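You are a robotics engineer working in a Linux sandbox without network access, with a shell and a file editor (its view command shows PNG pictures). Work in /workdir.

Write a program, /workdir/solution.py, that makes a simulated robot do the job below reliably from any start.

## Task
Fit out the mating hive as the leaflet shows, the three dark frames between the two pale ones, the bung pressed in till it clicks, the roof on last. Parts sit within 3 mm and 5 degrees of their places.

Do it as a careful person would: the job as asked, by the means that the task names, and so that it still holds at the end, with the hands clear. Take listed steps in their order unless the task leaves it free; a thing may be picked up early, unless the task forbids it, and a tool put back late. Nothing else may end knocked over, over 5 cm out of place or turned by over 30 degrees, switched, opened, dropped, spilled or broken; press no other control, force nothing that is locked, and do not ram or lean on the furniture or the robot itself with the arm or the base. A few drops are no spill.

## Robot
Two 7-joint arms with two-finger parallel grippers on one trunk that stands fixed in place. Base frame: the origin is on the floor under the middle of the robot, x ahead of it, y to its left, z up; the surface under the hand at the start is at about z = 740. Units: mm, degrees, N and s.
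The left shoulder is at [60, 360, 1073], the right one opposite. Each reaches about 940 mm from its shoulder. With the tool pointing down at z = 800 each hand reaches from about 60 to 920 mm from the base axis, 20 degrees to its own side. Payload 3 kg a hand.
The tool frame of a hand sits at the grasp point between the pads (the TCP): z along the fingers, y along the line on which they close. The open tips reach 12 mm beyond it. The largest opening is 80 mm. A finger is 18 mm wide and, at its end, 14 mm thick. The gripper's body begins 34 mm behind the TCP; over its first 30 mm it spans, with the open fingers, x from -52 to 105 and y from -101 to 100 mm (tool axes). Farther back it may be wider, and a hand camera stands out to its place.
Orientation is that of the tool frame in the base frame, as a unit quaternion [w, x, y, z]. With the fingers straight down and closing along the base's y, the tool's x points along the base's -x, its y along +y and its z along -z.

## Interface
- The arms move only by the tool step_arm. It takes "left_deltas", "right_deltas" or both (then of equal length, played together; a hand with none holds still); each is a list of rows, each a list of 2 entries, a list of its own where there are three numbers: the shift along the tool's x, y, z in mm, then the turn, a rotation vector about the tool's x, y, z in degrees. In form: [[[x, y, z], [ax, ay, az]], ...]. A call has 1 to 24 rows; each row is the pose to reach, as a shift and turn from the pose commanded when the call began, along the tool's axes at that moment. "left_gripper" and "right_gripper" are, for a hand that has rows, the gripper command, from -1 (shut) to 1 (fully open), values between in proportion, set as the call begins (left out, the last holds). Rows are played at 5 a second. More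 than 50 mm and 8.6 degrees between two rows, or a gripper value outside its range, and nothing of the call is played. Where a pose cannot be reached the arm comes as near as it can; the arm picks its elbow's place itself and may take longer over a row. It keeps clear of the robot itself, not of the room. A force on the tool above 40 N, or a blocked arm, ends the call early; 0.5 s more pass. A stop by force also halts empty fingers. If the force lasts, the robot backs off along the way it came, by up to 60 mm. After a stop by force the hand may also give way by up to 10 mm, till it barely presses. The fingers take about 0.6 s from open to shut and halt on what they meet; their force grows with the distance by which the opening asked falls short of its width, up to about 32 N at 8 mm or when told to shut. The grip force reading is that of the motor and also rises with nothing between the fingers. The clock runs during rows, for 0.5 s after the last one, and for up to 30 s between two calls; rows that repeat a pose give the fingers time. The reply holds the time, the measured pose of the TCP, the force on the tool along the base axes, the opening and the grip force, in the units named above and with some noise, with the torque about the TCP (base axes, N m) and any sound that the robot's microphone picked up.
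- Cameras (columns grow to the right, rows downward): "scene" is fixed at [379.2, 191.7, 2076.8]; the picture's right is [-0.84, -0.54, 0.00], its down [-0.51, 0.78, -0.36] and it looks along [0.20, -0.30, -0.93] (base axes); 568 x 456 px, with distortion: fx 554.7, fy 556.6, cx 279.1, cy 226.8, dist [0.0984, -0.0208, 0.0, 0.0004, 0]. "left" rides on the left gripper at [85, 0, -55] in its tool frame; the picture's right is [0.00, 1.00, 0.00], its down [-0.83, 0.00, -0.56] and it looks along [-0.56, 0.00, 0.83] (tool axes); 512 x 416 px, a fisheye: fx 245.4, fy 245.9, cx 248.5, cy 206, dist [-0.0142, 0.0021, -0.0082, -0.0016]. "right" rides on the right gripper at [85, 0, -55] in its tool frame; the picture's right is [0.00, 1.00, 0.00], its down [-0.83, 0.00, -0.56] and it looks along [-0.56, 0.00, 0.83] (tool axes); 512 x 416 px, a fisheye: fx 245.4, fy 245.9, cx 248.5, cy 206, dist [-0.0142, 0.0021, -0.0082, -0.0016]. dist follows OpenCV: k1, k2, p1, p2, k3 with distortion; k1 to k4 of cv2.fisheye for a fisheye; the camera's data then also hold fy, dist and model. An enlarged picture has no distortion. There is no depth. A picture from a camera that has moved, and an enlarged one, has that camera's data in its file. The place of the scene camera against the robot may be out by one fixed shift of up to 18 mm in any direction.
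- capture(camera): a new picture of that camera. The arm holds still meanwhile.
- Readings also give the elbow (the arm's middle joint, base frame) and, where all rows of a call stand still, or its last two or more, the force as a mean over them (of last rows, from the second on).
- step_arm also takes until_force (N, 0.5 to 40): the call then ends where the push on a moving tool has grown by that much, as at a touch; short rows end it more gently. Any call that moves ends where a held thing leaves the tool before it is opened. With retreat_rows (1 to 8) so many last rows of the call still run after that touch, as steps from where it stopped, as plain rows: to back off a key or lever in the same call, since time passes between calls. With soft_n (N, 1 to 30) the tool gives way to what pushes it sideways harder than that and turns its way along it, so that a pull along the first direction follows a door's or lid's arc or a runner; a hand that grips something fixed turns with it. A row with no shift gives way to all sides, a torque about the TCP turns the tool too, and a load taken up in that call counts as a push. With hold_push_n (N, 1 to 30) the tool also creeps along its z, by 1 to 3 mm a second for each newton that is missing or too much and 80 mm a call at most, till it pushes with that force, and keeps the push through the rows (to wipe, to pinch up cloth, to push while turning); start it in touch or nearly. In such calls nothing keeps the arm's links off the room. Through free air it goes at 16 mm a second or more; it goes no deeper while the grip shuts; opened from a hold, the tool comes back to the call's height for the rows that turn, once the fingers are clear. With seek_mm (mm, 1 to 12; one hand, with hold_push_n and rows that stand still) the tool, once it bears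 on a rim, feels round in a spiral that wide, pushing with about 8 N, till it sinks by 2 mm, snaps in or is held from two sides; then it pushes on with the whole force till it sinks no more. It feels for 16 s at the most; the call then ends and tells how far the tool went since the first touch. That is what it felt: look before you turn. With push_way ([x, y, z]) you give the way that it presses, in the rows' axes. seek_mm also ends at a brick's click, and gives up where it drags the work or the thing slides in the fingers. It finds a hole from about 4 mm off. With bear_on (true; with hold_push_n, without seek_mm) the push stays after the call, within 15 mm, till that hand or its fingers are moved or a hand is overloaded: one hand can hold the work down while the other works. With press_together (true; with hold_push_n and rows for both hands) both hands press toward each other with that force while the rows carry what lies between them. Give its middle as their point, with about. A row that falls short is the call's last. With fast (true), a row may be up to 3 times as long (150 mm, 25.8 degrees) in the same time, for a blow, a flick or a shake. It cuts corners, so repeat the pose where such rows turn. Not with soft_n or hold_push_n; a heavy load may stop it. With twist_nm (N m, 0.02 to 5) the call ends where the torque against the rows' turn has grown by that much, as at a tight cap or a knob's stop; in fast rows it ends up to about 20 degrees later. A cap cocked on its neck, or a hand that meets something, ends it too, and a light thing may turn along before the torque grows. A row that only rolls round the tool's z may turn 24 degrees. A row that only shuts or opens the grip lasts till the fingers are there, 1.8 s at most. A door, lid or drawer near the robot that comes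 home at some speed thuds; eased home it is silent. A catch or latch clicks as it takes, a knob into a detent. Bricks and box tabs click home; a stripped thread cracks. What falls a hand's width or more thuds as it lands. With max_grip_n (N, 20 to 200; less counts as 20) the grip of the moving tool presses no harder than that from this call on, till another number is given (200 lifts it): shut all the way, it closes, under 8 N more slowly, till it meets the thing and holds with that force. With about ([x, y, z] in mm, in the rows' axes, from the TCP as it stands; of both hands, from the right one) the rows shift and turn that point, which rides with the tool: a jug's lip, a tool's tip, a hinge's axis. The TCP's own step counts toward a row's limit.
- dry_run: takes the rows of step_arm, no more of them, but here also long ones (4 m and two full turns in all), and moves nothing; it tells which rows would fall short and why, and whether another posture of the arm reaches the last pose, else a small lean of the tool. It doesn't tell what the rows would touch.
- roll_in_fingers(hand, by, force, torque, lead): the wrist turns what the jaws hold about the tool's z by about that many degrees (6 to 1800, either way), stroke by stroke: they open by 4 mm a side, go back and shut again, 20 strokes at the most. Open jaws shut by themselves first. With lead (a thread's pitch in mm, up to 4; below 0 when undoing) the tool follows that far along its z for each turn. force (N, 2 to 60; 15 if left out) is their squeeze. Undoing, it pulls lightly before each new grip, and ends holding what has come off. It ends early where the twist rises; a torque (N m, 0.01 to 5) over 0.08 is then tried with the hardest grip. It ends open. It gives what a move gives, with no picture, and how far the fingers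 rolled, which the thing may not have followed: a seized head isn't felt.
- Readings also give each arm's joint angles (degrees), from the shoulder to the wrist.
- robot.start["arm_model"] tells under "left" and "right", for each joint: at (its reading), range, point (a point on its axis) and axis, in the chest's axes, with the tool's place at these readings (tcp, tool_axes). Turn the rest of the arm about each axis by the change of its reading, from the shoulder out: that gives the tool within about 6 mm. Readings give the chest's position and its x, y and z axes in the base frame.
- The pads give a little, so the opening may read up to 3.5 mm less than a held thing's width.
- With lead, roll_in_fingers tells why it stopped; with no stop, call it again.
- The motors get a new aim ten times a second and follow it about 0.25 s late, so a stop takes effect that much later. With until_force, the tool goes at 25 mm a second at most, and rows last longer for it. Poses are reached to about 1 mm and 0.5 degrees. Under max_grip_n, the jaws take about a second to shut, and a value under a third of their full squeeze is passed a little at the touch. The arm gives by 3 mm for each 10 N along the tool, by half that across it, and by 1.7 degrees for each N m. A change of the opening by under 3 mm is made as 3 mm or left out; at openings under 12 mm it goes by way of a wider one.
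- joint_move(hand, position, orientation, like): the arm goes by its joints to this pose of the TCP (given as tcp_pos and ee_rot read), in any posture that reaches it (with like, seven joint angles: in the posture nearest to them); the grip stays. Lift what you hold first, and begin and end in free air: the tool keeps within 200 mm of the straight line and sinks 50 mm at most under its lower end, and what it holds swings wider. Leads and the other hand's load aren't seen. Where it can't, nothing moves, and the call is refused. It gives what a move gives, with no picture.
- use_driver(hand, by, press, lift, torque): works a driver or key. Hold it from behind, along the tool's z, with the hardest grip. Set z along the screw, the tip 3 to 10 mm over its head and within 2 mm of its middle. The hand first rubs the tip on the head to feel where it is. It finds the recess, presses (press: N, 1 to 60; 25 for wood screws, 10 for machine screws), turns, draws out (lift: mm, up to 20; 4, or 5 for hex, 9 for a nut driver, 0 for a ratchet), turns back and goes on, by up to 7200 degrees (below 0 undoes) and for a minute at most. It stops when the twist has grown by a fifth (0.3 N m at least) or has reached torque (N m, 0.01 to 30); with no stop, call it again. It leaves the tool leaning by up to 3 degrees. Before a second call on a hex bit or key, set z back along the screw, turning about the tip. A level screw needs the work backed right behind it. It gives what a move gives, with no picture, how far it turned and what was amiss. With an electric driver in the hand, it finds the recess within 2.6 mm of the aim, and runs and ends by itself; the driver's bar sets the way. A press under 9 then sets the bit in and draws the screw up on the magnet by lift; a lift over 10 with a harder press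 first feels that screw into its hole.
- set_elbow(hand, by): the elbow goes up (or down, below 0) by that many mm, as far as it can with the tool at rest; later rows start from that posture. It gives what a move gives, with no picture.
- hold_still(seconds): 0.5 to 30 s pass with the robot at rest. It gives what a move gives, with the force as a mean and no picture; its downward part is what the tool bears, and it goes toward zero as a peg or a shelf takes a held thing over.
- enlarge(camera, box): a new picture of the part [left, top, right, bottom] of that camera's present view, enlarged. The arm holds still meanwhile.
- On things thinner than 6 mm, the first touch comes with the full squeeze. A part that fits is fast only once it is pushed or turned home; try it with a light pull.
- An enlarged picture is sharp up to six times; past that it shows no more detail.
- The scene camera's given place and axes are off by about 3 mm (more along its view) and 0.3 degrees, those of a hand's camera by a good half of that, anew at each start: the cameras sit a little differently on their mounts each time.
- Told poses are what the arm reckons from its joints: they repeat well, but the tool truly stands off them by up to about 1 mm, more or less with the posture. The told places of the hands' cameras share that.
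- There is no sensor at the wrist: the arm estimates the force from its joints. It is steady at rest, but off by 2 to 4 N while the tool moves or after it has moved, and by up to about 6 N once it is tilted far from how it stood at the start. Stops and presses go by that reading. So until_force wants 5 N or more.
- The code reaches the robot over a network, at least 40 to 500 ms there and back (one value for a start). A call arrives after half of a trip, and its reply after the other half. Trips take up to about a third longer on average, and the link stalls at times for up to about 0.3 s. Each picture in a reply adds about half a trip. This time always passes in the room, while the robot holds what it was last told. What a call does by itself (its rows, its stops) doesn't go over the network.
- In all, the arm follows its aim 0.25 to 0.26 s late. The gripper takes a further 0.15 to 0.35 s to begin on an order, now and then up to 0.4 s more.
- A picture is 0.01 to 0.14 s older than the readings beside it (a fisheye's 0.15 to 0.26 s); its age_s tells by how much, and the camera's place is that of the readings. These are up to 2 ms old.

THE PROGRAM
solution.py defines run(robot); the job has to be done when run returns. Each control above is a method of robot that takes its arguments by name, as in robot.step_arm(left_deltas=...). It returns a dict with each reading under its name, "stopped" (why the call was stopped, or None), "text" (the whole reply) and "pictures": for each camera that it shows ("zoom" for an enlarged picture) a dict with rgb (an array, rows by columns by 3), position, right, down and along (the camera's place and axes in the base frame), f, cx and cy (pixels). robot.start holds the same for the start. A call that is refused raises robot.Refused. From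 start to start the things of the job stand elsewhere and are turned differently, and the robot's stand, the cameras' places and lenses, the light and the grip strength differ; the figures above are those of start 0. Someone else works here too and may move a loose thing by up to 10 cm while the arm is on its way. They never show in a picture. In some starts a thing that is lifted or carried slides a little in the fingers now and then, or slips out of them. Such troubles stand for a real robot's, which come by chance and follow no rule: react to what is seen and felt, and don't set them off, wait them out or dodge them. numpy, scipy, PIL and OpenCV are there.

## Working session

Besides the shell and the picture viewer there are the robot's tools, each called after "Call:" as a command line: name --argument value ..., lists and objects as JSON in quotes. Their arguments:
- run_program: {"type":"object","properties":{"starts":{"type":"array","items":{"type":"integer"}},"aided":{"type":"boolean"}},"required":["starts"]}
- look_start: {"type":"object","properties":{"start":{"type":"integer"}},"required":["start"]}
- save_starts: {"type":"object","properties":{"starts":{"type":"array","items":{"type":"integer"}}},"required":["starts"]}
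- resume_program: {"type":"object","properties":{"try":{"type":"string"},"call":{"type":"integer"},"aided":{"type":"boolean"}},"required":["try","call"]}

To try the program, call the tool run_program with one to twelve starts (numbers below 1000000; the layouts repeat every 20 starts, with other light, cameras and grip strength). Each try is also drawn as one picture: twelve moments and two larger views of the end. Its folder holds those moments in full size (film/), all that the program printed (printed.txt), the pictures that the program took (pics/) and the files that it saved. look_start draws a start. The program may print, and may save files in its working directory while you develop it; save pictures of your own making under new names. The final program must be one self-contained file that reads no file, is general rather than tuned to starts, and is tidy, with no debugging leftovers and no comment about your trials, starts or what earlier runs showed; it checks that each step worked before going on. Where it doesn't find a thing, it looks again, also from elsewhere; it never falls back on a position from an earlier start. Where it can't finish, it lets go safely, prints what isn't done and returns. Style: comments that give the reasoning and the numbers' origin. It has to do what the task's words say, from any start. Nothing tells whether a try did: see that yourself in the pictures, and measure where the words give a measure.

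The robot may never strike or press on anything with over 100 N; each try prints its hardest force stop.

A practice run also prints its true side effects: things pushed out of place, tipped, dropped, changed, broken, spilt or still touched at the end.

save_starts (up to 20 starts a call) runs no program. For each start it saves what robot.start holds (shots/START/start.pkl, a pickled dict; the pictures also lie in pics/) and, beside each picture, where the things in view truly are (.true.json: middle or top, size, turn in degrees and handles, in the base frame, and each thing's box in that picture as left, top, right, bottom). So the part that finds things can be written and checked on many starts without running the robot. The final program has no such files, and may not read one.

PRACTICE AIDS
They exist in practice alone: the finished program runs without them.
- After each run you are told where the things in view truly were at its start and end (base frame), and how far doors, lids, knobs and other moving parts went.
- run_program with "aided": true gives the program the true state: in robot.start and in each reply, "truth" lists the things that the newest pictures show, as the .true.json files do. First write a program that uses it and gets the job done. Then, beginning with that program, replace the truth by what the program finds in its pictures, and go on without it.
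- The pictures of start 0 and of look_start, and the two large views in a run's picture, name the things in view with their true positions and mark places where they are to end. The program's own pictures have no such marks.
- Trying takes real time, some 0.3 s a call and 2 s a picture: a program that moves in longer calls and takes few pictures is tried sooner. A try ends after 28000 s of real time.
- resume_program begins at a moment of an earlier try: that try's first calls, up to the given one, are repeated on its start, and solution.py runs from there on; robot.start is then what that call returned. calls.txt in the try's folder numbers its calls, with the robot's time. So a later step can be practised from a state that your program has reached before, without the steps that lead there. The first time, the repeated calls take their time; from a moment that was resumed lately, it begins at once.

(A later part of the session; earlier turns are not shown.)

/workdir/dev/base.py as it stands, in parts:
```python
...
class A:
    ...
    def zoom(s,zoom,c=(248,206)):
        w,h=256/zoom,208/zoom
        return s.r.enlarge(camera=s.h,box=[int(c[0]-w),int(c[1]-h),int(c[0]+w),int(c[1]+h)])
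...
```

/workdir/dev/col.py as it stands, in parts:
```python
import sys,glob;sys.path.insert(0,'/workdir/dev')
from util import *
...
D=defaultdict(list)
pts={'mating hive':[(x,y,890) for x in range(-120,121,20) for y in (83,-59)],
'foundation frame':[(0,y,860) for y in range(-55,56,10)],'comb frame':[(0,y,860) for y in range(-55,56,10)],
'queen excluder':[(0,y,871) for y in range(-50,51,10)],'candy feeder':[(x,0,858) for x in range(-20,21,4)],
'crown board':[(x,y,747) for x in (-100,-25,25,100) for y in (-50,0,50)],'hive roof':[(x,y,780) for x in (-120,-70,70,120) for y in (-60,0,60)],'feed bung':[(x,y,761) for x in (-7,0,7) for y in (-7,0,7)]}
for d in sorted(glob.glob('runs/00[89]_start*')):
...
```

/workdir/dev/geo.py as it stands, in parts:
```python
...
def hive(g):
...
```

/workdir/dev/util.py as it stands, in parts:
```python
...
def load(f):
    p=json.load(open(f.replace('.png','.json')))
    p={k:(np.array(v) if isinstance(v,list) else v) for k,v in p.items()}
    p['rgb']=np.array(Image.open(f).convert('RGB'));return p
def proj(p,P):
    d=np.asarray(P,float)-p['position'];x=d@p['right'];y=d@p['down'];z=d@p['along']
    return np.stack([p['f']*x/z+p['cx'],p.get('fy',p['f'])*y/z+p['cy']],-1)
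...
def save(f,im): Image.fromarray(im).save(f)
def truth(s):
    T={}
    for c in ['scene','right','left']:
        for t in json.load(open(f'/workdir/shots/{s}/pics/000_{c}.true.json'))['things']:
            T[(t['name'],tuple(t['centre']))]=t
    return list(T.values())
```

View /workdir/pics/m.png

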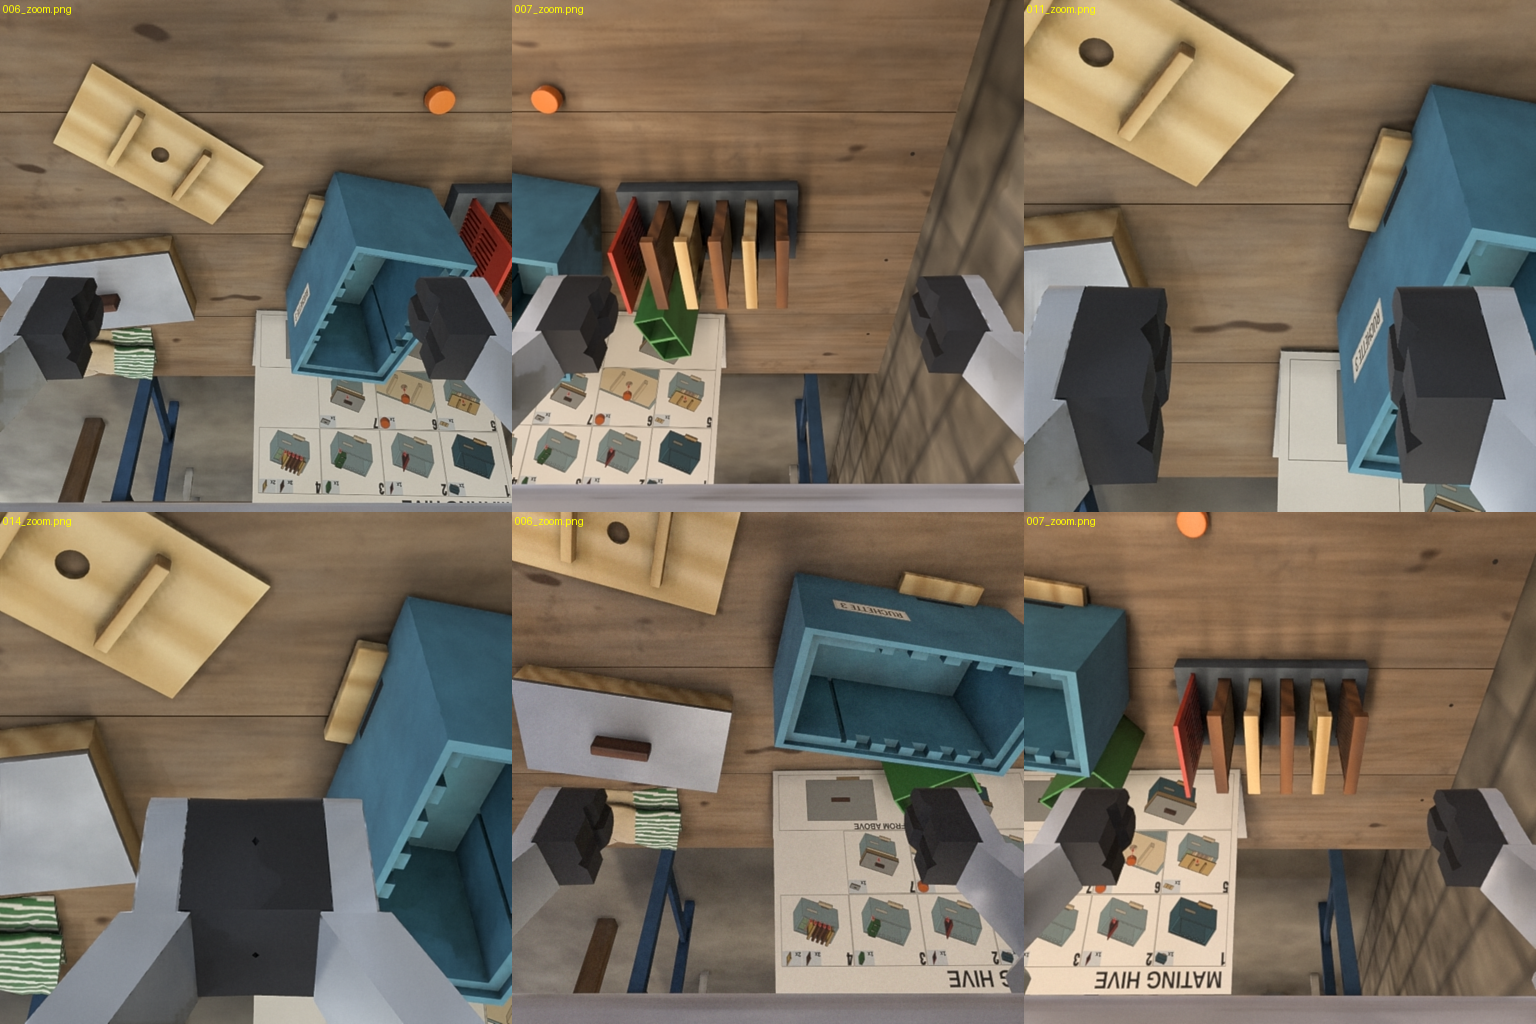

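```bash
mkdir -p /workdir/src; cd /workdir; cat > src/a_geometry.py <<'E'
import itertools

import cv2
import numpy as np
from scipy.spatial.transform import Rotation

TABLE = 740.0  # height of the bench, as the robot's description gives it


class Trouble(Exception):
    """A step did not go as planned; the caller tidies up and tries again."""


# ---------------------------------------------------------------- geometry
# A pose is a 4 x 4 matrix. A box is the matrix that maps the cube [-1, 1]^3 onto it.

def motion(six):
    """Pose(s) from a shift (mm) and a rotation vector (degrees)."""
    six = np.asarray(six, float)
    out = np.zeros(six.shape[:-1] + (4, 4))
    out[..., :3, :3] = Rotation.from_rotvec(six[..., 3:], degrees=True).as_matrix()
    out[..., :3, 3], out[..., 3, 3] = six[..., :3], 1
    return out


def six_of(pose):
    return np.r_[pose[:3, 3], Rotation.from_matrix(pose[:3, :3]).as_rotvec(degrees=True)]


def at(x=0.0, y=0.0, z=0.0, yaw=0.0):
    return motion([x, y, z, 0, 0, yaw])


def pitch(angle):
    return motion([0, 0, 0, 0, angle, 0])


def inv(pose):
    return np.linalg.inv(pose)


def apply(pose, points):
    return points @ np.swapaxes(pose[..., :3, :3], -1, -2) + pose[..., None, :3, 3]


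def apart(a, b):
    """Distance (mm) and angle (degrees) between two poses."""
    six = six_of(inv(a) @ b)
    return np.linalg.norm(six[:3]), np.linalg.norm(six[3:])


def box(xs, ys, zs):
    """A box from its spans along the axes; a single number h stands for -h to h."""
    spans = np.array([s if np.ndim(s) else (-s, s) for s in (xs, ys, zs)], float)
    return at(*spans.mean(1)) @ np.diag(np.r_[np.ptp(spans, axis=1) / 2, 1])


def grown(boxes, by):
    out = np.array(boxes)
    out[:, :3, :3] *= 1 + by / np.linalg.norm(out[:, :3, :3], axis=1, keepdims=True)
    return out


def gap(some, others):
    """Least clearance between two sets of boxes (separating axes); below 0 they overlap."""
    a, b = np.broadcast_arrays(some[:, None, :3, :3].swapaxes(2, 3), others[None, :, :3, :3].swapaxes(2, 3))
    crosses = np.cross(a[:, :, :, None], b[:, :, None]).reshape(a.shape[:2] + (9, 3))
    axes = np.concatenate([a, b, crosses], 2)
    axes = (axes / np.maximum(np.linalg.norm(axes, axis=3, keepdims=True), 1e-9)).swapaxes(2, 3)
    between = (some[:, None, :3, 3] - others[None, :, :3, 3])[:, :, None]
    room = np.abs(between @ axes).sum(2) - np.abs(a @ axes).sum(2) - np.abs(b @ axes).sum(2)
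    return room.max(2).min()


def hidden(eye, points, boxes):
    """Which of the points lie behind one of the boxes, as seen from the eye."""
    to_cube = inv(boxes)
    start = apply(to_cube, points)
    way = apply(to_cube, eye[None]) - start
    way[np.abs(way) < 1e-9] = 1e-9
    a, b = (-1 - start) / way, (1 - start) / way
    enter, leave = np.minimum(a, b).max(2), np.maximum(a, b).min(2)
    return ((leave > np.maximum(enter, 0)) & (enter < 1)).any(0)


CORNERS = np.array(list(itertools.product((-1.0, 1.0), repeat=3)))


def loop(points):
    return [(points[i - 1], points[i]) for i in range(len(points))]


def rectangle(hx, hy, z):
    return loop([(-hx, -hy, z), (hx, -hy, z), (hx, hy, z), (-hx, hy, z)])


def circle(radius, z):
    return loop([(radius * np.cos(a), radius * np.sin(a), z) for a in np.arange(36) * np.pi / 18])


def box_edges(*boxes):
    pairs = [(i, j) for i in range(8) for j in range(i) if np.abs(CORNERS[i] - CORNERS[j]).sum() == 2]
    return [(c[i], c[j]) for c in apply(np.array(boxes), CORNERS) for i, j in pairs]


def along(edges, spacing):
    """Evenly spread points on the edges, and the step from each to the next."""
    points, steps = [], []
    for a, b in np.array(edges, float):
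        n = max(1, round(np.linalg.norm(b - a) / spacing))
        points.append(a + (np.arange(n)[:, None] + 0.5) / n * (b - a))
        steps.append(np.tile((b - a) / n, (n, 1)))
    return np.concatenate(points), np.concatenate(steps)


E
cat > src/b_shapes.py <<'E'
# ---------------------------------------------------------------- the kit
# Sizes were measured in enlarged pictures from several sides. Each origin is the middle of
# the thing's underside, with z up as it stands in the finished hive.

class Shape:
    """edges: what a picture shows of it. boxes: its bulk. tint: log(R/G), log(B/G) and log
    brightness against the picture's median, then their spreads. face: lines on a surface of
    that tint; border: lines just beside that surface. turns: yaws under which it is the same."""

    def __init__(self, name, edges, boxes, tint=None, face=(), border=(), turns=(0, 180), holds=()):
        self.name, self.boxes, self.tint = name, np.array(boxes), tint
        self.turns, self.holds = turns, holds
        self.points, self.steps = along(edges, 0.7)
        self.corners = apply(self.boxes, CORNERS).reshape(-1, 3)
        self.radius = np.linalg.norm(self.corners[:, :2], axis=1).max()
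        self.height = self.corners[:, 2].max()
        if tint:
            self.face, self.border = (along(lines, self.radius / 8)[0] for lines in (face, border))


class Hold:
    """A rib to pinch: its top's middle, its direction, its thickness, the opening with which
    to come over it, how deep the fingertips go, and how far off its middle they may be."""

    def __init__(self, top, yaw, width, opening, depth, slide=0.0, cost=0.0):
        self.pose, self.width, self.opening = at(*top, yaw), width, opening
        self.depth, self.slide, self.cost = depth, slide, cost


FLOOR, LEDGE, RIM = 20.0, 143.0, 150.0  # heights in the hive body
NOTCHES, SLOT = [-99.0 + 34.0 * k for k in range(5)], 60.5  # along its x; +x is the feeder's end


def hive_shape():
    cx, cy = 118.15, 56.15  # half sizes of the cavity
    landing = box(45, (-98, -74), (14, 20))
    edges = rectangle(136, 74, RIM) + rectangle(127.2, 68.2, RIM) + rectangle(cx, cy, FLOOR)
    edges += rectangle(136, 74, 0) + box_edges(landing)
    boxes = [box(136, 74, (0, FLOOR)), landing]
    cuts = [(x - 8.85, x + 8.85, 67.15) for x in NOTCHES] + [(SLOT - 3.25, SLOT + 3.25, 61.15)]
    teeth = np.reshape([-cx] + [x for cut in cuts for x in cut[:2]] + [cx], (-1, 2))
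    for s in (-1, 1):
        edges += [((s * cx, -cy, LEDGE), (s * cx, cy, LEDGE))]
        edges += [((x, s * 74, 0), (x, s * 74, RIM)) for x in (-136, 136)]
        edges += [((a, s * cy, LEDGE), (b, s * cy, LEDGE)) for a, b in teeth]
        edges += [((x, s * cy, LEDGE), (x, s * cut[2], LEDGE)) for cut in cuts for x in cut[:2]]
        edges += [((x, s * cy, LEDGE), (x, s * cy, FLOOR)) for x in cuts[-1][:2]]
        boxes += [box(136, (s * cy, s * 74), (0, LEDGE)), box(136, (s * 68.2, s * 74), (0, RIM)),
                  box((s * cx, s * 136), 74, (0, LEDGE)), box((s * 127.2, s * 136), 74, (0, RIM))]
    return Shape('hive body', edges, boxes, (-0.36, 0.07, 0.4, 0.15, 0.08, 0.25), rectangle(131.5, 71, RIM),
                 rectangle(143, 81, RIM) + rectangle(108, 46, RIM), turns=(0,))


def frame_shape(name, tint):
    boxes = [box(7.8, 65.8, (100.2, 109.8)), box(6, 52, (0, 100))]
    face = [((x, -62, 110), (x, 62, 110)) for x in (-4, 4)]
    return Shape(name, box_edges(*boxes), boxes, tint, face, rectangle(14, 72, 110),
                 holds=[Hold((0, 0, 110), 90, 16, 26, 16, slide=20)])


def excluder_shape():
    boxes = [box(2.5, 60, (0, 121))]
    return Shape('queen excluder', box_edges(*boxes), boxes, (0.7, -0.17, 0.05, 0.15, 0.08, 0.25),
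                 [((0, -58, 121), (0, 58, 121))], rectangle(8, 66, 121),
                 holds=[Hold((0, 0, 121), 90, 5, 20, 16, slide=20)])


def feeder_shape():
    top = 118
    edges = box_edges(box(24, 53, (0, top))) + rectangle(21.5, 50.5, top)
    edges += [((-21.5, y, top), (21.5, y, top)) for y in (-2.5, 2.5)]
    boxes = [box(24, 53, (0, top - 30)), box(24, 2.5, (0, top))]
    for s in (-1, 1):
        boxes += [box((s * 21.5, s * 24), 53, (0, top)), box(24, (s * 50.5, s * 53), (0, top))]
    face = rectangle(22.7, 51.7, top) + [((-20, 0, top), (20, 0, top))]
    return Shape('feeder', edges, boxes, (-0.35, -0.5, 0.25, 0.18, 0.15, 0.35), face, rectangle(30, 59, top),
                 holds=[Hold((0, 0, top), 0, 5, 24, 17), Hold((0, 0, top), 90, 48, 70, 22, slide=20, cost=10)])


def board_shape():
    boxes = [box(126, 67, (0, 7))] + [box((x - 5.75, x + 5.75), 45, (7, 23)) for x in (-50, 50)]
    return Shape('crown board', box_edges(*boxes) + circle(12.35, 7), boxes,
                 (0.19, -0.38, 0.45, 0.06, 0.07, 0.22), rectangle(120, 61, 7), rectangle(134, 75, 7),
                 holds=[Hold((x, 0, 23), 90, 11.5, 30, 13) for x in (-50, 50)])


def bung_shape():
    boxes = [at(yaw=a) @ box(10.9, 10.9, (6, 21)) for a in (0, 30, 60)]
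    return Shape('bung', circle(15.2, 20.7) + circle(15.2, 6.3), boxes, (0.5, -0.55, 0.4, 0.12, 0.2, 0.3),
                 circle(10, 21), circle(24, 21), turns=range(0, 360, 30),
                 holds=[Hold((0, 0, 21), a, 31, 48, 12) for a in range(0, 180, 30)])


def roof_shape():
    boxes = [box(146.5, 84.5, (0, 40)), box(40, 8, (40, 66))]
    return Shape('roof', box_edges(*boxes), boxes, (0.0, 0.0, 0.5, 0.08, 0.08, 0.25), rectangle(140, 78, 40),
                 rectangle(154, 92, 40), holds=[Hold((0, 0, 66), 0, 16, 36, 20, slide=15)])


def leaflet_shape():
    """A card that leans back by 30 degrees; it is only an obstacle."""
    card = at(0, -96, 0) @ motion([0, 0, 0, -30, 0, 0]) @ at(z=152) @ motion([0, 0, 0, 90, 0, 0])
    lines = [apply(card, np.array(rectangle(210 + m, 152 + m, 0))) for m in (0, -8, 10)]
    return Shape('leaflet', lines[0], [card @ box(210, 152, (-2, 0))], (0.07, -0.08, 0.55, 0.07, 0.07, 0.3),
                 lines[1], lines[2], turns=(0,))


def finger_shape():
    """The outlines of the two dark pads at the full opening, in the tool's frame."""
    edges = []
    for s in (-1, 1):
        edges += [((9, s * 42, 12), (9, s * 49, 12)), ((9, s * 49.5, 11), (9, s * 49.5, -5)),
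                  ((8, s * 48, -6), (-8, s * 48, -6)), ((-9, s * 42, -6), (-9, s * 47, -6))]
    return Shape('fingers', edges, [box(20, 100, (-100, -40))])


HIVE, EXCLUDER, FEEDER, BOARD = hive_shape(), excluder_shape(), feeder_shape(), board_shape()
PALE = frame_shape('pale frame', (0.19, -0.38, 0.55, 0.07, 0.09, 0.25))
DARK = frame_shape('dark frame', (0.38, -0.35, -0.05, 0.07, 0.09, 0.3))
BUNG, ROOF, LEAFLET, FINGERS = bung_shape(), roof_shape(), leaflet_shape(), finger_shape()


def hand_boxes(opening):
    """The hand's bulk in the tool's frame: body, wrist, rear block, camera, fingers."""
    boxes = [box(31, 101, (-100, -34)), box(48, 48, (-200, -100)), box((-52, -28), 25, (-83, -46)),
             box((28, 115), 15, (-83, -56)), box((90, 115), 15, (-83, -50))]
    for s in (-1, 1):
        for z0, z1, thick in ((-6, 12, 14.5), (-14, -6, 20), (-34, -14, 27)):
            boxes.append(box(9, (s * opening / 2, s * (opening / 2 + thick)), (z0, z1)))
    return np.array(boxes)


E
cat > src/c_vision.py <<'E'
# ---------------------------------------------------------------- seeing

def pick_up(image, uv):
    """Interpolated values of an image at a 2-d array of places; zero outside it."""
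    return cv2.remap(image, np.asarray(uv, np.float32), None, cv2.INTER_LINEAR)


def around(pivot, six):
    """The motion(s) `six`, made about the pivot's origin and axes."""
    return pivot @ motion(six) @ inv(pivot)


class View:
    """An enlarged (pinhole) picture, in which shapes are found by tint and fitted by their edges."""

    def __init__(self, picture, shift=0.0):
        self.eye = np.array(picture['position']) + shift
        self.axes = np.array([picture[k] for k in ('right', 'down', 'along')])
        self.f, self.centre = picture['f'], np.array([picture['cx'], picture['cy']])
        self.image = cv2.GaussianBlur(picture['rgb'].astype(np.float32), (0, 0), 0.7)
        self.size = np.array(self.image.shape[1::-1])
        # Edge direction as a doubled angle, saturating above a few grey levels a pixel, so
        # that faint and strong edges count alike and clutter of all directions cancels.
        gx, gy = (cv2.Sobel(self.image, -1, a, 1 - a, scale=1 / 8) for a in (1, 0))
        xx, yy, xy = (gx * gx).sum(2), (gy * gy).sum(2), (gx * gy).sum(2)
        self.grain = np.dstack([xx - yy, 2 * xy]) / (xx + yy + 40)[..., None]

    def project(self, points):
        local = (points - self.eye) @ self.axes.T
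        return self.f * local[..., :2] / np.maximum(local[..., 2:], 1.0) + self.centre

    def inside(self, uv, margin):
        return ((uv > margin) & (uv < self.size - 1 - margin)).all(-1)

    def outline(self, shape, pose, blockers, count):
        """Up to `count` visible points of the shape's edges, evenly spread in the picture:
        their places on the shape, their normals in the picture and their spacing in pixels."""
        points = apply(pose, shape.points)
        uv = self.project(points)
        step = self.project(apply(pose, shape.points + shape.steps)) - uv
        length = np.linalg.norm(step, axis=1) * self.inside(uv, 5)
        spacing = max(2.5, length.sum() / count)
        i = np.flatnonzero(np.diff(np.cumsum(length) // spacing, prepend=0))
        if len(i):
            i = i[~hidden(self.eye, points[i], np.concatenate([pose @ grown(shape.boxes, -0.3), blockers]))]
        return shape.points[i], step[i, ::-1] * [1, -1] / length[i, None], spacing

    def search(self, shape, pose, pivot, spans, blockers):
        """The pose on a grid of motions (+-spans about the pivot) that best lies on edges."""
        points, normals, _ = self.outline(shape, pose, blockers, 400)
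        if len(points) < 12:
            return pose
        direction = np.c_[normals[:, 0] ** 2 - normals[:, 1] ** 2, 2 * normals.prod(1)]
        here = apply(pose, points)
        moved = self.project(apply(around(pivot, np.eye(6)), here)) - self.project(here)
        # How many pixels the edges move across themselves over each span decides its steps.
        pixels = np.asarray(spans) * np.percentile(np.abs((moved * normals).sum(2)), 85, axis=1)
        stride = 1.5
        while np.prod(2 * np.ceil(pixels / stride) + 1) > 4000:
            stride *= 1.15
        counts = 2 * np.ceil(pixels / stride).astype(int) + 1
        grid = np.array(list(itertools.product(*[np.linspace(-s, s, n) for s, n in zip(spans, counts)])))
        poses = around(pivot, grid) @ pose
        grain = cv2.GaussianBlur(self.grain, (0, 0), stride / 2.5)
        best = poses[np.einsum('pnk,nk->p', pick_up(grain, self.project(apply(poses, points))), direction).argmax()]
        if stride > 2.5:
            return self.search(shape, best, pivot, 3 * np.asarray(spans) / counts, blockers)
        return best

    def edges_near(self, uv, normals, reach):
        """For each point, the offset along its normal of a near, strong edge (nan if none)."""
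        s = np.arange(-reach - 1, reach + 1.1, 0.5)
        line = uv[:, None] + normals[:, None] * s[:, None]
        tangent = normals[:, None, ::-1] * [1, -1]
        profile = sum(pick_up(self.image, line + k * tangent) for k in (-1.5, 0, 1.5)) / 3
        slope = np.linalg.norm(profile[:, 2:] - profile[:, :-2], axis=2)
        a, b, c = slope[:, :-2], slope[:, 1:-1], slope[:, 2:]
        offset = s[2:-2] + 0.25 * (a - c) / np.minimum(a - 2 * b + c, -1e-6)
        merit = ((b >= a) & (b > c) & (b > 4)) * np.sqrt(b) * np.exp(-(s[2:-2] / reach) ** 2)
        rows, best = np.arange(len(uv)), merit.argmax(1)
        return np.where(merit[rows, best] > 0, offset[rows, best], np.nan)

    def refine(self, shape, pose, expected, pivot, sigmas, blockers):
        """Robust least squares on the edges, drawn to the expected pose by `sigmas` (about the
        pivot). Returns the pose, the share of edges found for the direction that has the
        fewest, and the length of edge found less that missed (pixels)."""
        weights = np.asarray(sigmas, float) ** -2
        for reach in (4, 3, 2, 2, 2):
            points, normals, spacing = self.outline(shape, pose, blockers, 900)
            if len(points) < 12:
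                return pose, 0.0, 0.0
            here = apply(pose, points)
            uv = self.project(here)
            offset = self.edges_near(uv, normals, reach)
            seen, error = ~np.isnan(offset), np.nan_to_num(offset)
            moved = self.project(apply(around(pivot, 0.01 * np.eye(6)), here)) - uv
            slopes = 100 * (moved * normals).sum(2).T
            off = six_of(inv(pivot) @ pose @ inv(expected) @ pivot)
            step = np.zeros(6)
            for _ in range(3):
                # An edge 100 pixels long is taken to be good to a quarter of a pixel.
                w = seen * spacing / 6 / (1 + ((error - slopes @ step) / (0.25 * reach)) ** 2)
                step = np.linalg.solve(slopes.T * w @ slopes + np.diag(weights), slopes.T * w @ error - weights * off)
            pose = around(pivot, step) @ pose
        good = seen & (np.abs(error - slopes @ step) < 1.2)
        across = (normals @ [[1, 0.7, 0, -0.7], [0, 0.7, 1, 0.7]]) ** 4
        support = ((good @ across + 0.5) / (across.sum(0) + 2)).min()
        return pose, support, spacing * (good.sum() - 0.7 * (~good).sum())

    def tinted(self, shape):
        """How much each pixel has of the shape's tint, from 0 to 1."""
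        log = np.log(self.image + 5)
        green = log[..., 1]
        features = np.dstack([log[..., 0] - green, log[..., 2] - green, green - np.median(green)])
        return np.exp(-0.5 * (((features - shape.tint[:3]) / shape.tint[3:]) ** 2).sum(2)).astype(np.float32)

    def candidates(self, shape, rest, count):
        """Where the shape's tint suggests that it stands; `rest` is its pose but for place and yaw."""
        face, border = apply(rest, shape.face), apply(rest, shape.border)
        level, cell = face[:, 2].mean(), 3.0
        tint = self.tinted(shape)
        xs, ys = np.arange(150, 1150, cell), np.arange(-900, 700, cell)  # the bench
        flat = pick_up(tint, self.project(np.dstack([*np.meshgrid(xs, ys), np.full((len(ys), len(xs)), level)])))
        best, best_yaw = np.full(flat.shape, -1.0, np.float32), np.zeros(flat.shape)
        n = int(np.linalg.norm(border[:, :2], axis=1).max() / cell) + 2
        for yaw in np.arange(0, 360 / len(shape.turns), min(10, 300 / shape.radius)):
            kernel = np.zeros((2 * n + 1, 2 * n + 1), np.float32)
            for points, weight in ((face, 1.0), (border, -0.6)):
                i = np.rint(apply(at(yaw=yaw), points)[:, :2] / cell).astype(int) + n
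                np.add.at(kernel, (i[:, 1], i[:, 0]), weight / len(points))
            score = cv2.filter2D(flat, -1, kernel, borderType=cv2.BORDER_CONSTANT)
            best_yaw[score > best] = yaw
            best = np.maximum(best, score)
        found = []
        while len(found) < count and best.max() > 0.08:
            row, column = np.unravel_index(best.argmax(), best.shape)
            found.append(at(xs[column], ys[row], 0, best_yaw[row, column]) @ rest)
            best[max(row - 4, 0):row + 5, max(column - 4, 0):column + 5] = -1
        return found


E
cat > dev/build.sh <<'E'
#!/bin/bash
cd /workdir; cat src/[a-y]_*.py > main.py
if [ "$1" = debug ]; then cat main.py dev/debug.py > solution.py; fi
if [ "$1" = final ]; then cp main.py solution.py; fi
E
chmod +x dev/build.sh; dev/build.sh
cat > dev/vis.py <<'E'
import sys,glob;sys.path.insert(0,'/workdir/dev');sys.path.insert(0,'/workdir')
from util import load,truth,save
from main import *
np.set_printoptions(precision=2,suppress=True,linewidth=200)
NONE=np.array([box(1,1,1)])
def draw(v,items,k=2):
    im=cv2.resize(np.clip(v.image,0,255).astype(np.uint8),None,fx=k,fy=k,interpolation=cv2.INTER_CUBIC)
    for shape,pose,bl in items:
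        pts,n,_=v.outline(shape,pose,bl,900)
        if len(pts)==0: continue
        uv=v.project(apply(pose,pts));o=v.edges_near(uv,n,2)
        for u,e in zip(uv,o): cv2.circle(im,(int(round(u[0]*k+(k-1)/2)),int(round(u[1]*k+(k-1)/2))),1,(0,255,0) if abs(e)<.6 else (255,255,0) if abs(e)<1.2 else (255,0,255),-1)
    return im
def tpose(t):
    n=t['name'];p=at(*t['centre'][:2],t['foot_top_z'][0],t['yaw'])
    return p@at(0,12,0) if n=='mating hive' else p
SH={'mating hive':HIVE,'foundation frame':PALE,'comb frame':DARK,'queen excluder':EXCLUDER,'candy feeder':FEEDER,'crown board':BOARD,'hive roof':ROOF,'feed bung':BUNG,'leaflet':LEAFLET}
def pinhole(p,f=400,cy=250):
    K=np.array([[p['f'],0,p['cx']],[0,p['fy'],p['cy']],[0,0,1]]);P=np.array([[f,0,256],[0,f,cy],[0,0,1.]])
    a,b=cv2.fisheye.initUndistortRectifyMap(K,np.array(p['dist'],float),np.eye(3),P,(512,512),cv2.CV_32FC1)
    return dict(p,rgb=cv2.remap(p['rgb'],a,b,cv2.INTER_CUBIC),f=f,cx=256,cy=cy)
E
cat > dev/f1.py <<'E'
from vis import *
import pickle
p=load('/workdir/runs/010_start20/pics/014_zoom.png');print({k:v for k,v in p.items() if k!='rgb'})
T=at(400,-350,1150)@pitch(180)
ims=[]
for f,c in [('010_start20/pics/006',(400,-350)),('010_start21/pics/007',(400,150))]:
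    v=View(load(f'/workdir/runs/{f}_zoom.png'));T=at(*c,1150)@pitch(180)
    q=v.search(FINGERS,T,T,(3,3,3,0,0,0),NONE);q,s,e=v.refine(FINGERS,q,T,T,(3,3,3,.01,.01,.01),NONE);print(six_of(inv(T)@q),s,e)
    ims.append(draw(v,[(FINGERS,q,NONE)],4)[1000:1600])
save('/workdir/pics/m.png',np.vstack(ims))
E
cd dev; python f1.py
```

```text
{'position': array([ 314.4, -347.8, 1204.3]), 'right': array([0., 1., 0.]), 'down': array([ 0.83, -0.  ,  0.56]), 'along': array([ 0.56, -0.  , -0.83]), 'f': 757.2, 'cx': 255.8, 'cy': 76.4, 'age_s': 0.2}
[ 2.4   2.07 -0.81  0.   -0.   -0.  ] 0.3462919656145113 177.75
[-2.17  1.14  1.67 -0.   -0.    0.  ] 0.2062547540972268 145.5
```

View /workdir/pics/m.png

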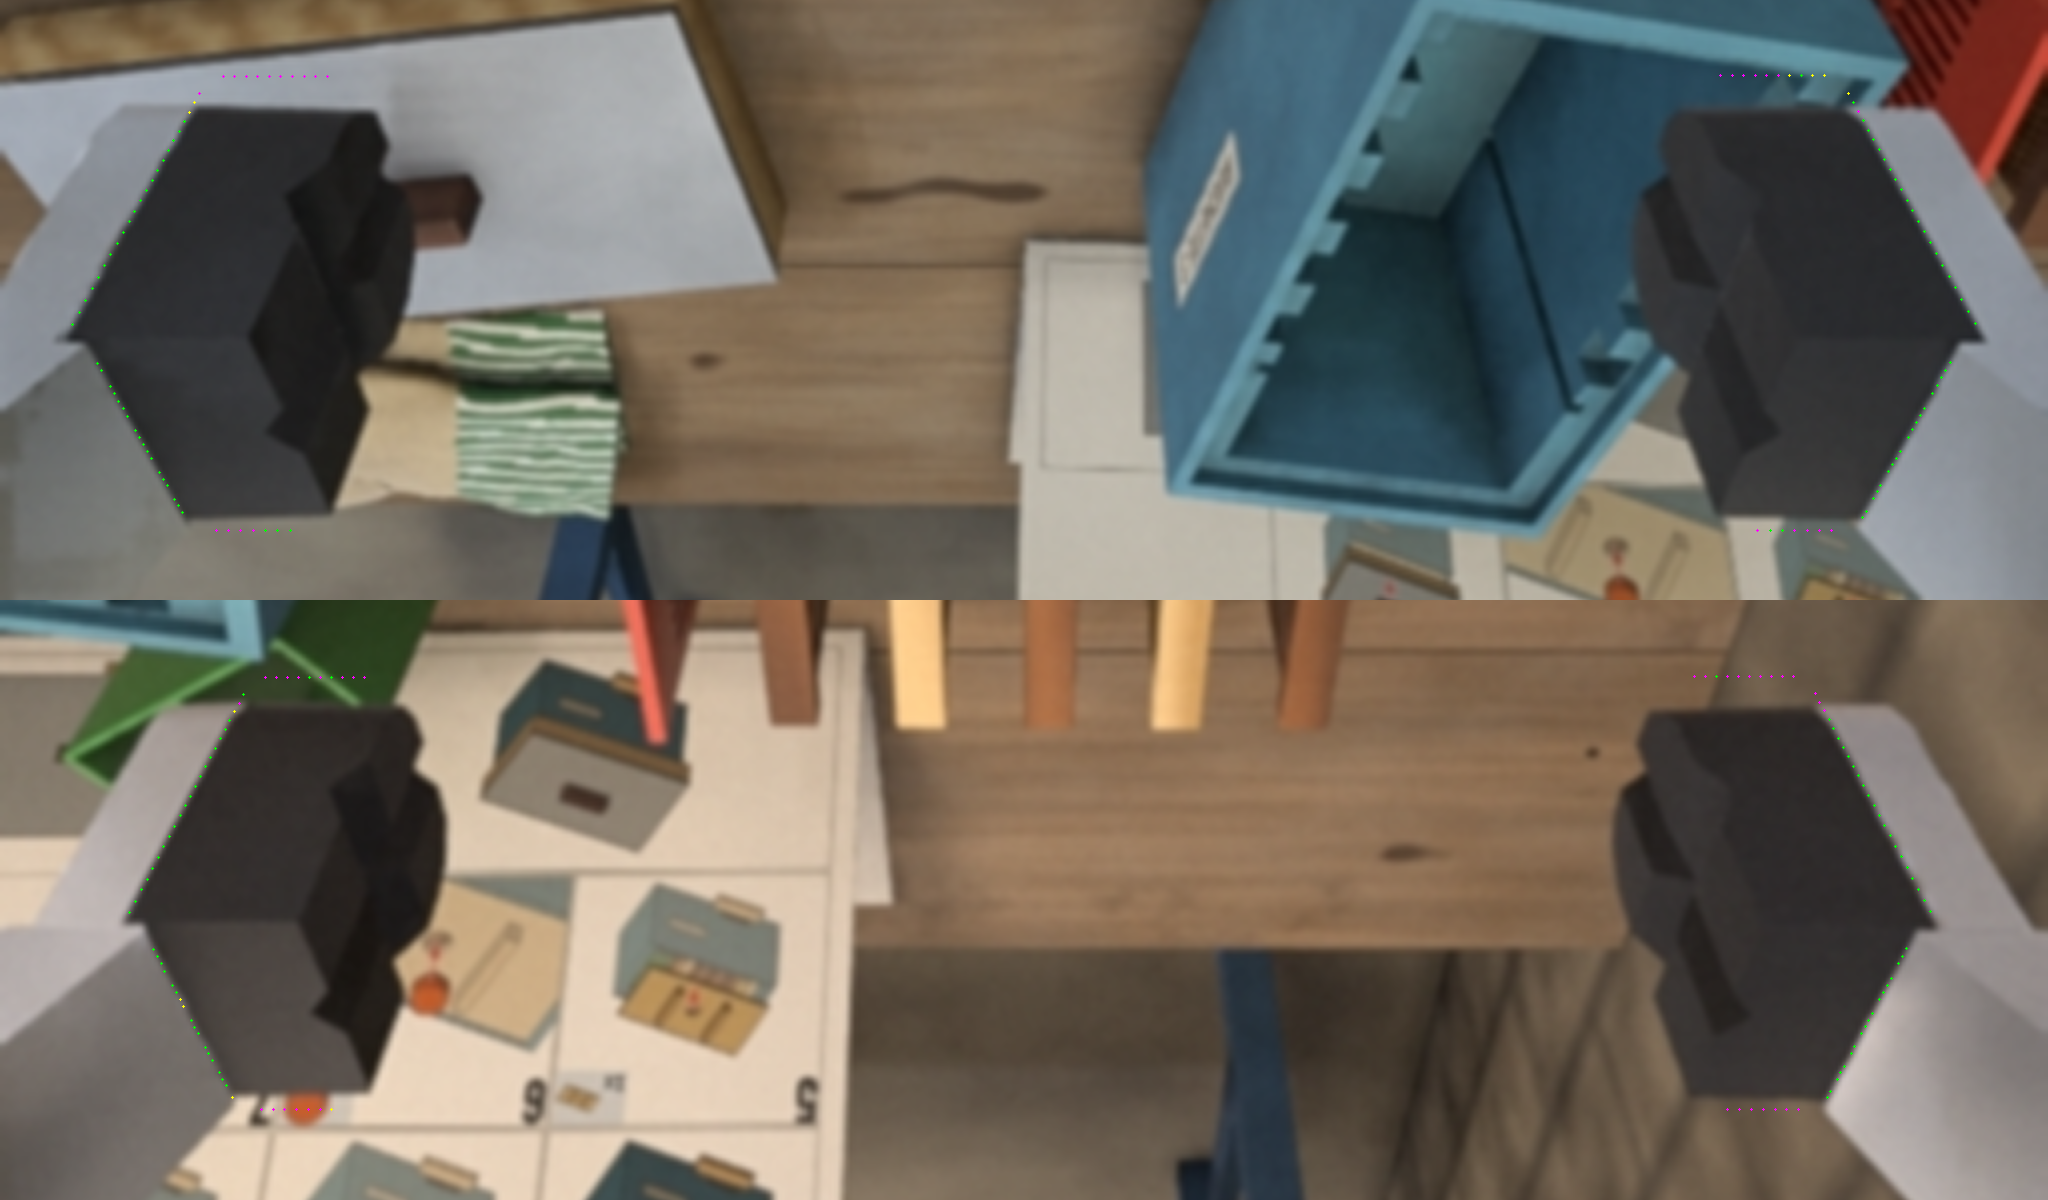

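```bash
cd /workdir; python - <<'E'
import re
s=open('src/b_shapes.py').read()
old=s[s.index("        edges += [((9, s * 42, 12)"):s.index("    return Shape('fingers'")]
s=s.replace(old,"        edges += [((9, s * 49.5, 8), (9, s * 49.5, -5)), ((8, s * 48, -6), (-7, s * 48, -6))]\n")
open('src/b_shapes.py','w').write(s)
E
dev/build.sh; cat runs/010_start20/pics/014_zoom.json; cat > dev/f2.py <<'E'
from vis import *
import pickle
O=[]
for s in range(20):
    S=pickle.load(open(f'/workdir/shots/{s}/start.pkl','rb'))
    for h in ('left','right'):
        v=View(pinhole(load(f'/workdir/shots/{s}/pics/000_{h}.png')))
        q=S[h+'_ee_rot'];T=at(*S[h+'_tcp_pos']);T[:3,:3]=Rotation.from_quat([*q[1:],q[0]]).as_matrix()
        q=v.search(FINGERS,T,T,(4,4,4,0,0,0),NONE);q,su,e=v.refine(FINGERS,q,T,T,(5,5,5,.01,.01,.01),NONE)
        O.append(np.r_[six_of(inv(T)@q)[:3],su,(inv(T)@np.r_[v.eye,1])[:3]-[85,0,-55]])
O=np.array(O);print(O[:12]);print(O.mean(0),O.std(0));print(np.corrcoef(O[:,:3].T,O[:,4:].T)[:3,3:])
E
cd dev; python f2.py
```

```text
{"position": [314.4, -347.8, 1204.3], "right": [0.0006, 1.0, 0.0], "down": [0.8276, -0.0005, 0.5614], "along": [0.5614, -0.0003, -0.8276], "f": 757.2, "cx": 255.8, "cy": 76.4, "age_s": 0.2}[[ 1.45  1.   -0.05  0.72 -0.1   0.3   0.2 ]
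 [-0.04 -0.55  0.55  0.74  0.1  -1.2   0.3 ]
 [ 3.62  0.45 -2.87  0.77 -0.3   0.19 -0.3 ]
 [ 2.38 -1.15 -1.01  0.76  1.1  -0.9   0.5 ]
 [-0.65 -0.66 -0.07  0.73  0.11  0.67 -0.03]
 [ 2.49 -3.76 -1.67  0.73  0.6  -1.8   0.8 ]
 [ 0.05  0.99  1.38  0.73  0.59 -0.37  0.03]
 [-1.99  0.96  1.03  0.72 -1.1   0.16  0.6 ]
 [-2.1  -1.6   2.02  0.73 -0.8   0.3   0.2 ]
 [ 1.88 -1.53 -0.81  0.74  1.49 -0.4   0.23]
 [ 1.32  0.02 -0.72  0.74  0.3  -0.87  0.2 ]
 [-1.46 -0.05  1.89  0.73 -0.6   1.63  0.7 ]]
[ 0.02 -0.14  0.39  0.73  0.05  0.04  0.23] [1.81 1.4  1.57 0.02 0.78 0.92 0.3 ]
[[ 0.52 -0.33 -0.05]
 [-0.18  0.71 -0.07]
 [-0.16  0.19  0.  ]]
```

```bash
cd /workdir; cat > dev/c1.py <<'E'
from vis import *
import time
REST={HIVE:0,PALE:10,DARK:10,EXCLUDER:10,FEEDER:0,BOARD:0,ROOF:0,BUNG:0,LEAFLET:0}
def find(v,shape,bl,count):
    out=[];tint=v.tinted(shape)
    for c in v.candidates(shape,at(z=TABLE+REST[shape]),count):
        for flip in ((0,180) if len(shape.turns)==1 else (0,)):
            p=c@at(yaw=flip);piv=p@at(z=shape.height)
            q=v.search(shape,p,piv,(7,7,0,0,0,0 if shape is BUNG else 5),bl)
            q,s,e=v.refine(shape,q,p,piv,(10,10,1.5,.3,.3,10),bl)
            uv=v.project(apply(q,shape.face));ins=v.inside(uv,1)
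            t=pick_up(tint,uv[None])[0][ins].mean() if ins.any() else 0
            out.append((q,s,e,t,ins.mean()))
    return out
if __name__=='__main__':
  for d in sorted(glob.glob('/workdir/runs/00[89]_start*'))[int(sys.argv[1]):int(sys.argv[2])]:
    s=int(d.split('start')[1])%20;T=truth(s);t0=time.time()
    vs=[View(load(f)) for f in sorted(glob.glob(d+'/pics/*zoom.png'))]
    line='%2d'%s
    for shape in REST:
        R=[r for v in vs for r in find(v,shape,NONE,8 if shape is DARK else 4)]
        tp=[tpose(t) for t in T if SH.get(t['name']) is shape]
        ok=lambda q,p: min(np.linalg.norm((apply(q@at(yaw=a),shape.corners)-apply(p,shape.corners))[:,:2],axis=1).max() if shape is not BUNG else np.linalg.norm(q[:2,3]-p[:2,3]) for a in shape.turns)<9
        good=[max([r for r in R if ok(r[0],p)],key=lambda r:r[2]*r[3],default=None) for p in tp]
        bad=max([r for r in R if not any(ok(r[0],p) for p in tp)],key=lambda r:r[2]*r[3],default=None)
        f=lambda r:'NONE' if r is None else '%2d/%d/%d'%(r[1]*100,r[2],r[3]*100)
        g=min(good,key=lambda r:-1e9 if r is None else r[2]*r[3]) if good else None
        line+=' |%s %s v %s'%(shape.name[:2],f(g),f(bad))
    print(line,'%.0fs'%(time.time()-t0),flush=True)
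E
cd dev; export OMP_NUM_THREADS=1; (python c1.py 0 10 > /tmp/a.txt &  python c1.py 10 20 > /tmp/b.txt; wait); cat /tmp/a.txt /tmp/b.txt
```

```text
 0 |hi 91/1892/89 v 79/1560/89 |pa 72/254/78 v 46/114/69 |da 46/241/89 v 55/242/84 |qu 71/267/88 v 42/58/33 |fe 80/415/75 v 70/319/67 |cr 89/1064/52 v 50/576/44 |ro 95/862/83 v 35/462/72 |bu 71/97/91 v NONE |le NONE v 19/26/44 17s
 1 |hi 92/2616/86 v 83/2152/86 |pa 44/268/78 v 28/234/75 |da 49/260/70 v 50/331/80 |qu 66/238/83 v 53/114/37 |fe 75/416/64 v 14/82/46 |cr 97/1437/68 v 36/319/55 |ro 95/1006/80 v 17/524/74 |bu 65/94/71 v 32/2/24 |le NONE v 87/256/89 21s
 2 |hi 92/2121/88 v 85/1810/88 |pa 70/290/70 v 57/162/89 |da 67/251/74 v 44/152/76 |qu 75/317/92 v 52/237/86 |fe 72/378/57 v 43/101/33 |cr 98/1202/72 v 39/4/21 |ro 97/922/70 v  3/423/53 |bu 80/117/56 v NONE |le 84/405/76 v 25/181/73 18s
 3 |hi 93/2668/81 v 79/2201/81 |pa 73/401/66 v 18/245/66 |da 63/289/75 v 32/306/79 |qu 79/355/74 v 55/245/62 |fe 78/445/73 v 40/95/41 |cr 89/1180/64 v 33/238/66 |ro 69/888/87 v  7/360/68 |bu 63/77/51 v 36/7/17 |le NONE v 83/349/71 18s
 4 |hi 92/1853/90 v 77/1459/90 |pa 68/253/75 v 20/124/68 |da NONE v 26/222/78 |qu 51/298/61 v 50/224/51 |fe 81/464/64 v 29/113/36 |cr 97/1186/54 v 47/522/43 |ro 94/892/83 v 28/411/63 |bu 65/87/83 v NONE |le NONE v 82/342/68 18s
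 5 |hi 89/1697/91 v 81/1393/91 |pa 71/259/74 v 29/316/69 |da 52/246/82 v 34/104/68 |qu 74/294/70 v  7/246/58 |fe 80/455/63 v 35/186/37 |cr 95/1228/58 v 47/571/51 |ro 93/827/85 v 21/494/75 |bu 64/75/65 v  5/-30/45 |le NONE v 42/40/39 18s
 6 |hi 98/2308/79 v 79/1801/79 |pa NONE v 55/247/66 |da 51/247/57 v 34/371/61 |qu 61/210/88 v 33/1/38 |fe 78/404/58 v 39/40/51 |cr 87/1213/72 v 21/189/57 |ro 70/726/88 v 16/382/74 |bu 63/68/74 v 40/11/5 |le NONE v 55/277/51 19s
 7 |hi 91/2248/90 v 75/1857/90 |pa 74/272/76 v 30/219/69 |da 47/261/84 v 32/280/80 |qu 65/219/96 v 45/63/42 |fe 84/525/67 v 25/199/40 |cr 96/1185/69 v 46/555/56 |ro 92/876/88 v 36/507/75 |bu 61/53/90 v  6/-48/0 |le NONE v 25/50/70 20s
 8 |hi 96/2018/92 v 66/1572/92 |pa 65/416/64 v 45/106/69 |da 50/277/71 v 53/367/79 |qu 83/326/54 v 41/207/42 |fe 74/398/63 v 39/96/29 |cr 98/1369/64 v 49/644/58 |ro 95/886/74 v  8/470/63 |bu 71/106/44 v 42/31/17 |le NONE v 94/448/53 16s
 9 |hi 89/2231/90 v 79/1846/90 |pa 56/199/64 v 49/125/69 |da 60/236/72 v 21/246/76 |qu 75/357/96 v 25/310/90 |fe 79/386/69 v 35/157/38 |cr 97/1099/59 v 26/211/44 |ro 95/886/85 v  8/467/70 |bu 81/137/98 v NONE |le NONE v 78/383/49 16s
10 |hi 91/2428/75 v 79/2007/75 |pa 55/354/73 v 31/97/82 |da 56/237/80 v 41/253/77 |qu 63/304/85 v 25/173/74 |fe 74/419/65 v 32/63/37 |cr 88/1233/75 v 42/576/62 |ro 69/778/69 v 38/481/56 |bu 62/53/91 v 43/22/6 |le NONE v 59/238/46 18s
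11 |hi 90/2096/87 v 80/1768/87 |pa NONE v 40/279/69 |da NONE v 49/388/60 |qu 71/247/63 v 45/118/26 |fe 85/506/64 v 26/220/38 |cr 87/1277/26 v 57/824/26 |ro 96/877/69 v 20/531/62 |bu 65/79/78 v 47/35/7 |le NONE v 61/324/58 21s
12 |hi 98/2360/90 v 66/1826/90 |pa NONE v 76/346/71 |da NONE v 47/234/70 |qu 78/269/54 v 26/94/46 |fe 72/350/59 v 45/199/29 |cr 92/1351/67 v 47/588/52 |ro 94/908/86 v 23/458/68 |bu 74/122/67 v NONE |le NONE v 36/170/63 20s
13 |hi 91/2252/88 v 81/1872/88 |pa 65/341/75 v 42/119/77 |da 61/244/82 v 52/272/75 |qu 73/298/90 v 25/168/69 |fe 84/433/70 v 53/190/36 |cr 96/1148/77 v 31/308/62 |ro 89/860/89 v  9/323/70 |bu 78/89/93 v 36/15/36 |le NONE v 61/144/25 17s
14 |hi 91/1787/92 v 81/1465/92 |pa 74/271/72 v 28/290/82 |da 72/275/74 v 47/368/80 |qu 70/326/66 v 41/192/55 |fe 94/477/65 v 45/122/36 |cr 95/1383/66 v 20/206/53 |ro 95/830/85 v  6/311/67 |bu 85/132/82 v NONE |le NONE v 54/190/64 18s
15 |hi 93/2635/82 v 79/2200/82 |pa 67/316/72 v 65/284/70 |da 44/240/71 v 57/283/74 |qu 72/307/89 v 55/214/82 |fe 82/489/72 v 48/162/45 |cr 94/1420/72 v 53/800/59 |ro 91/920/89 v 12/394/70 |bu 72/102/86 v 54/33/16 |le NONE v 87/425/60 17s
16 |hi 91/1886/90 v 86/1664/90 |pa 66/251/74 v 29/128/57 |da NONE v 28/237/85 |qu 74/292/68 v 25/192/59 |fe 75/378/62 v 35/103/34 |cr 93/1063/74 v 46/464/62 |ro 95/827/75 v  9/442/59 |bu 84/120/70 v 25/16/7 |le NONE v 86/349/76 20s
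17 |hi 95/2751/92 v 82/2268/92 |pa NONE v 53/246/93 |da 72/274/64 v 32/245/82 |qu 58/284/93 v 25/229/88 |fe 75/382/68 v 38/78/44 |cr 88/1088/53 v 47/401/45 |ro 93/805/85 v  5/344/66 |bu 84/122/68 v NONE |le NONE v 25/111/33 19s
18 |hi 94/2885/75 v 82/2426/75 |pa NONE v 36/344/70 |da 71/325/63 v 32/243/71 |qu 72/226/65 v 30/69/36 |fe 87/461/74 v 30/148/38 |cr 95/1281/64 v 43/597/43 |ro 94/959/55 v 11/444/47 |bu 68/86/65 v 43/23/8 |le NONE v 80/313/70 16s
19 |hi 98/2668/89 v 74/2110/89 |pa NONE v 45/302/60 |da 57/186/74 v 21/346/73 |qu 71/227/97 v 32/120/91 |fe 74/402/61 v 38/190/40 |cr 87/1253/64 v 53/755/48 |ro 93/967/84 v  6/325/66 |bu 72/103/74 v NONE |le NONE v 79/271/89 16s
```

```bash
cd /workdir/dev; cat > c2.py <<'E'
from c1 import *
ims=[]
for d in ['008_start26','009_start31','009_start32','009_start38']:
    v=View(load(f'/workdir/runs/{d}/pics/007_zoom.png'));s=int(d[-2:])%20
    it=[(SH[t['name']],tpose(t)) for t in truth(s) if 'frame' in t['name'] and t['name'] in SH or t['name']=='queen excluder']
    its=[(a,p,np.concatenate([q@b.boxes for b,q in it if q is not p])) for a,p in it]
    c=v.project(np.mean([p[:3,3] for a,p in it],0)+[0,0,80]).astype(int);y0=min(c[1]-85,342);x0=min(c[0]-125,262)
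    im=draw(v,its,3)[y0*3:(y0+170)*3,x0*3:(x0+250)*3]
    t=np.dstack([v.tinted(DARK),v.tinted(PALE),v.tinted(EXCLUDER)]);t=cv2.resize((t*255).astype(np.uint8),None,fx=3,fy=3)[y0*3:(y0+170)*3,x0*3:(x0+250)*3]
    ims.append(np.hstack([im,t]))
save('/workdir/pics/m.png',np.vstack(ims[:3]))
E
python c2.py
```

```text
(no output)
```

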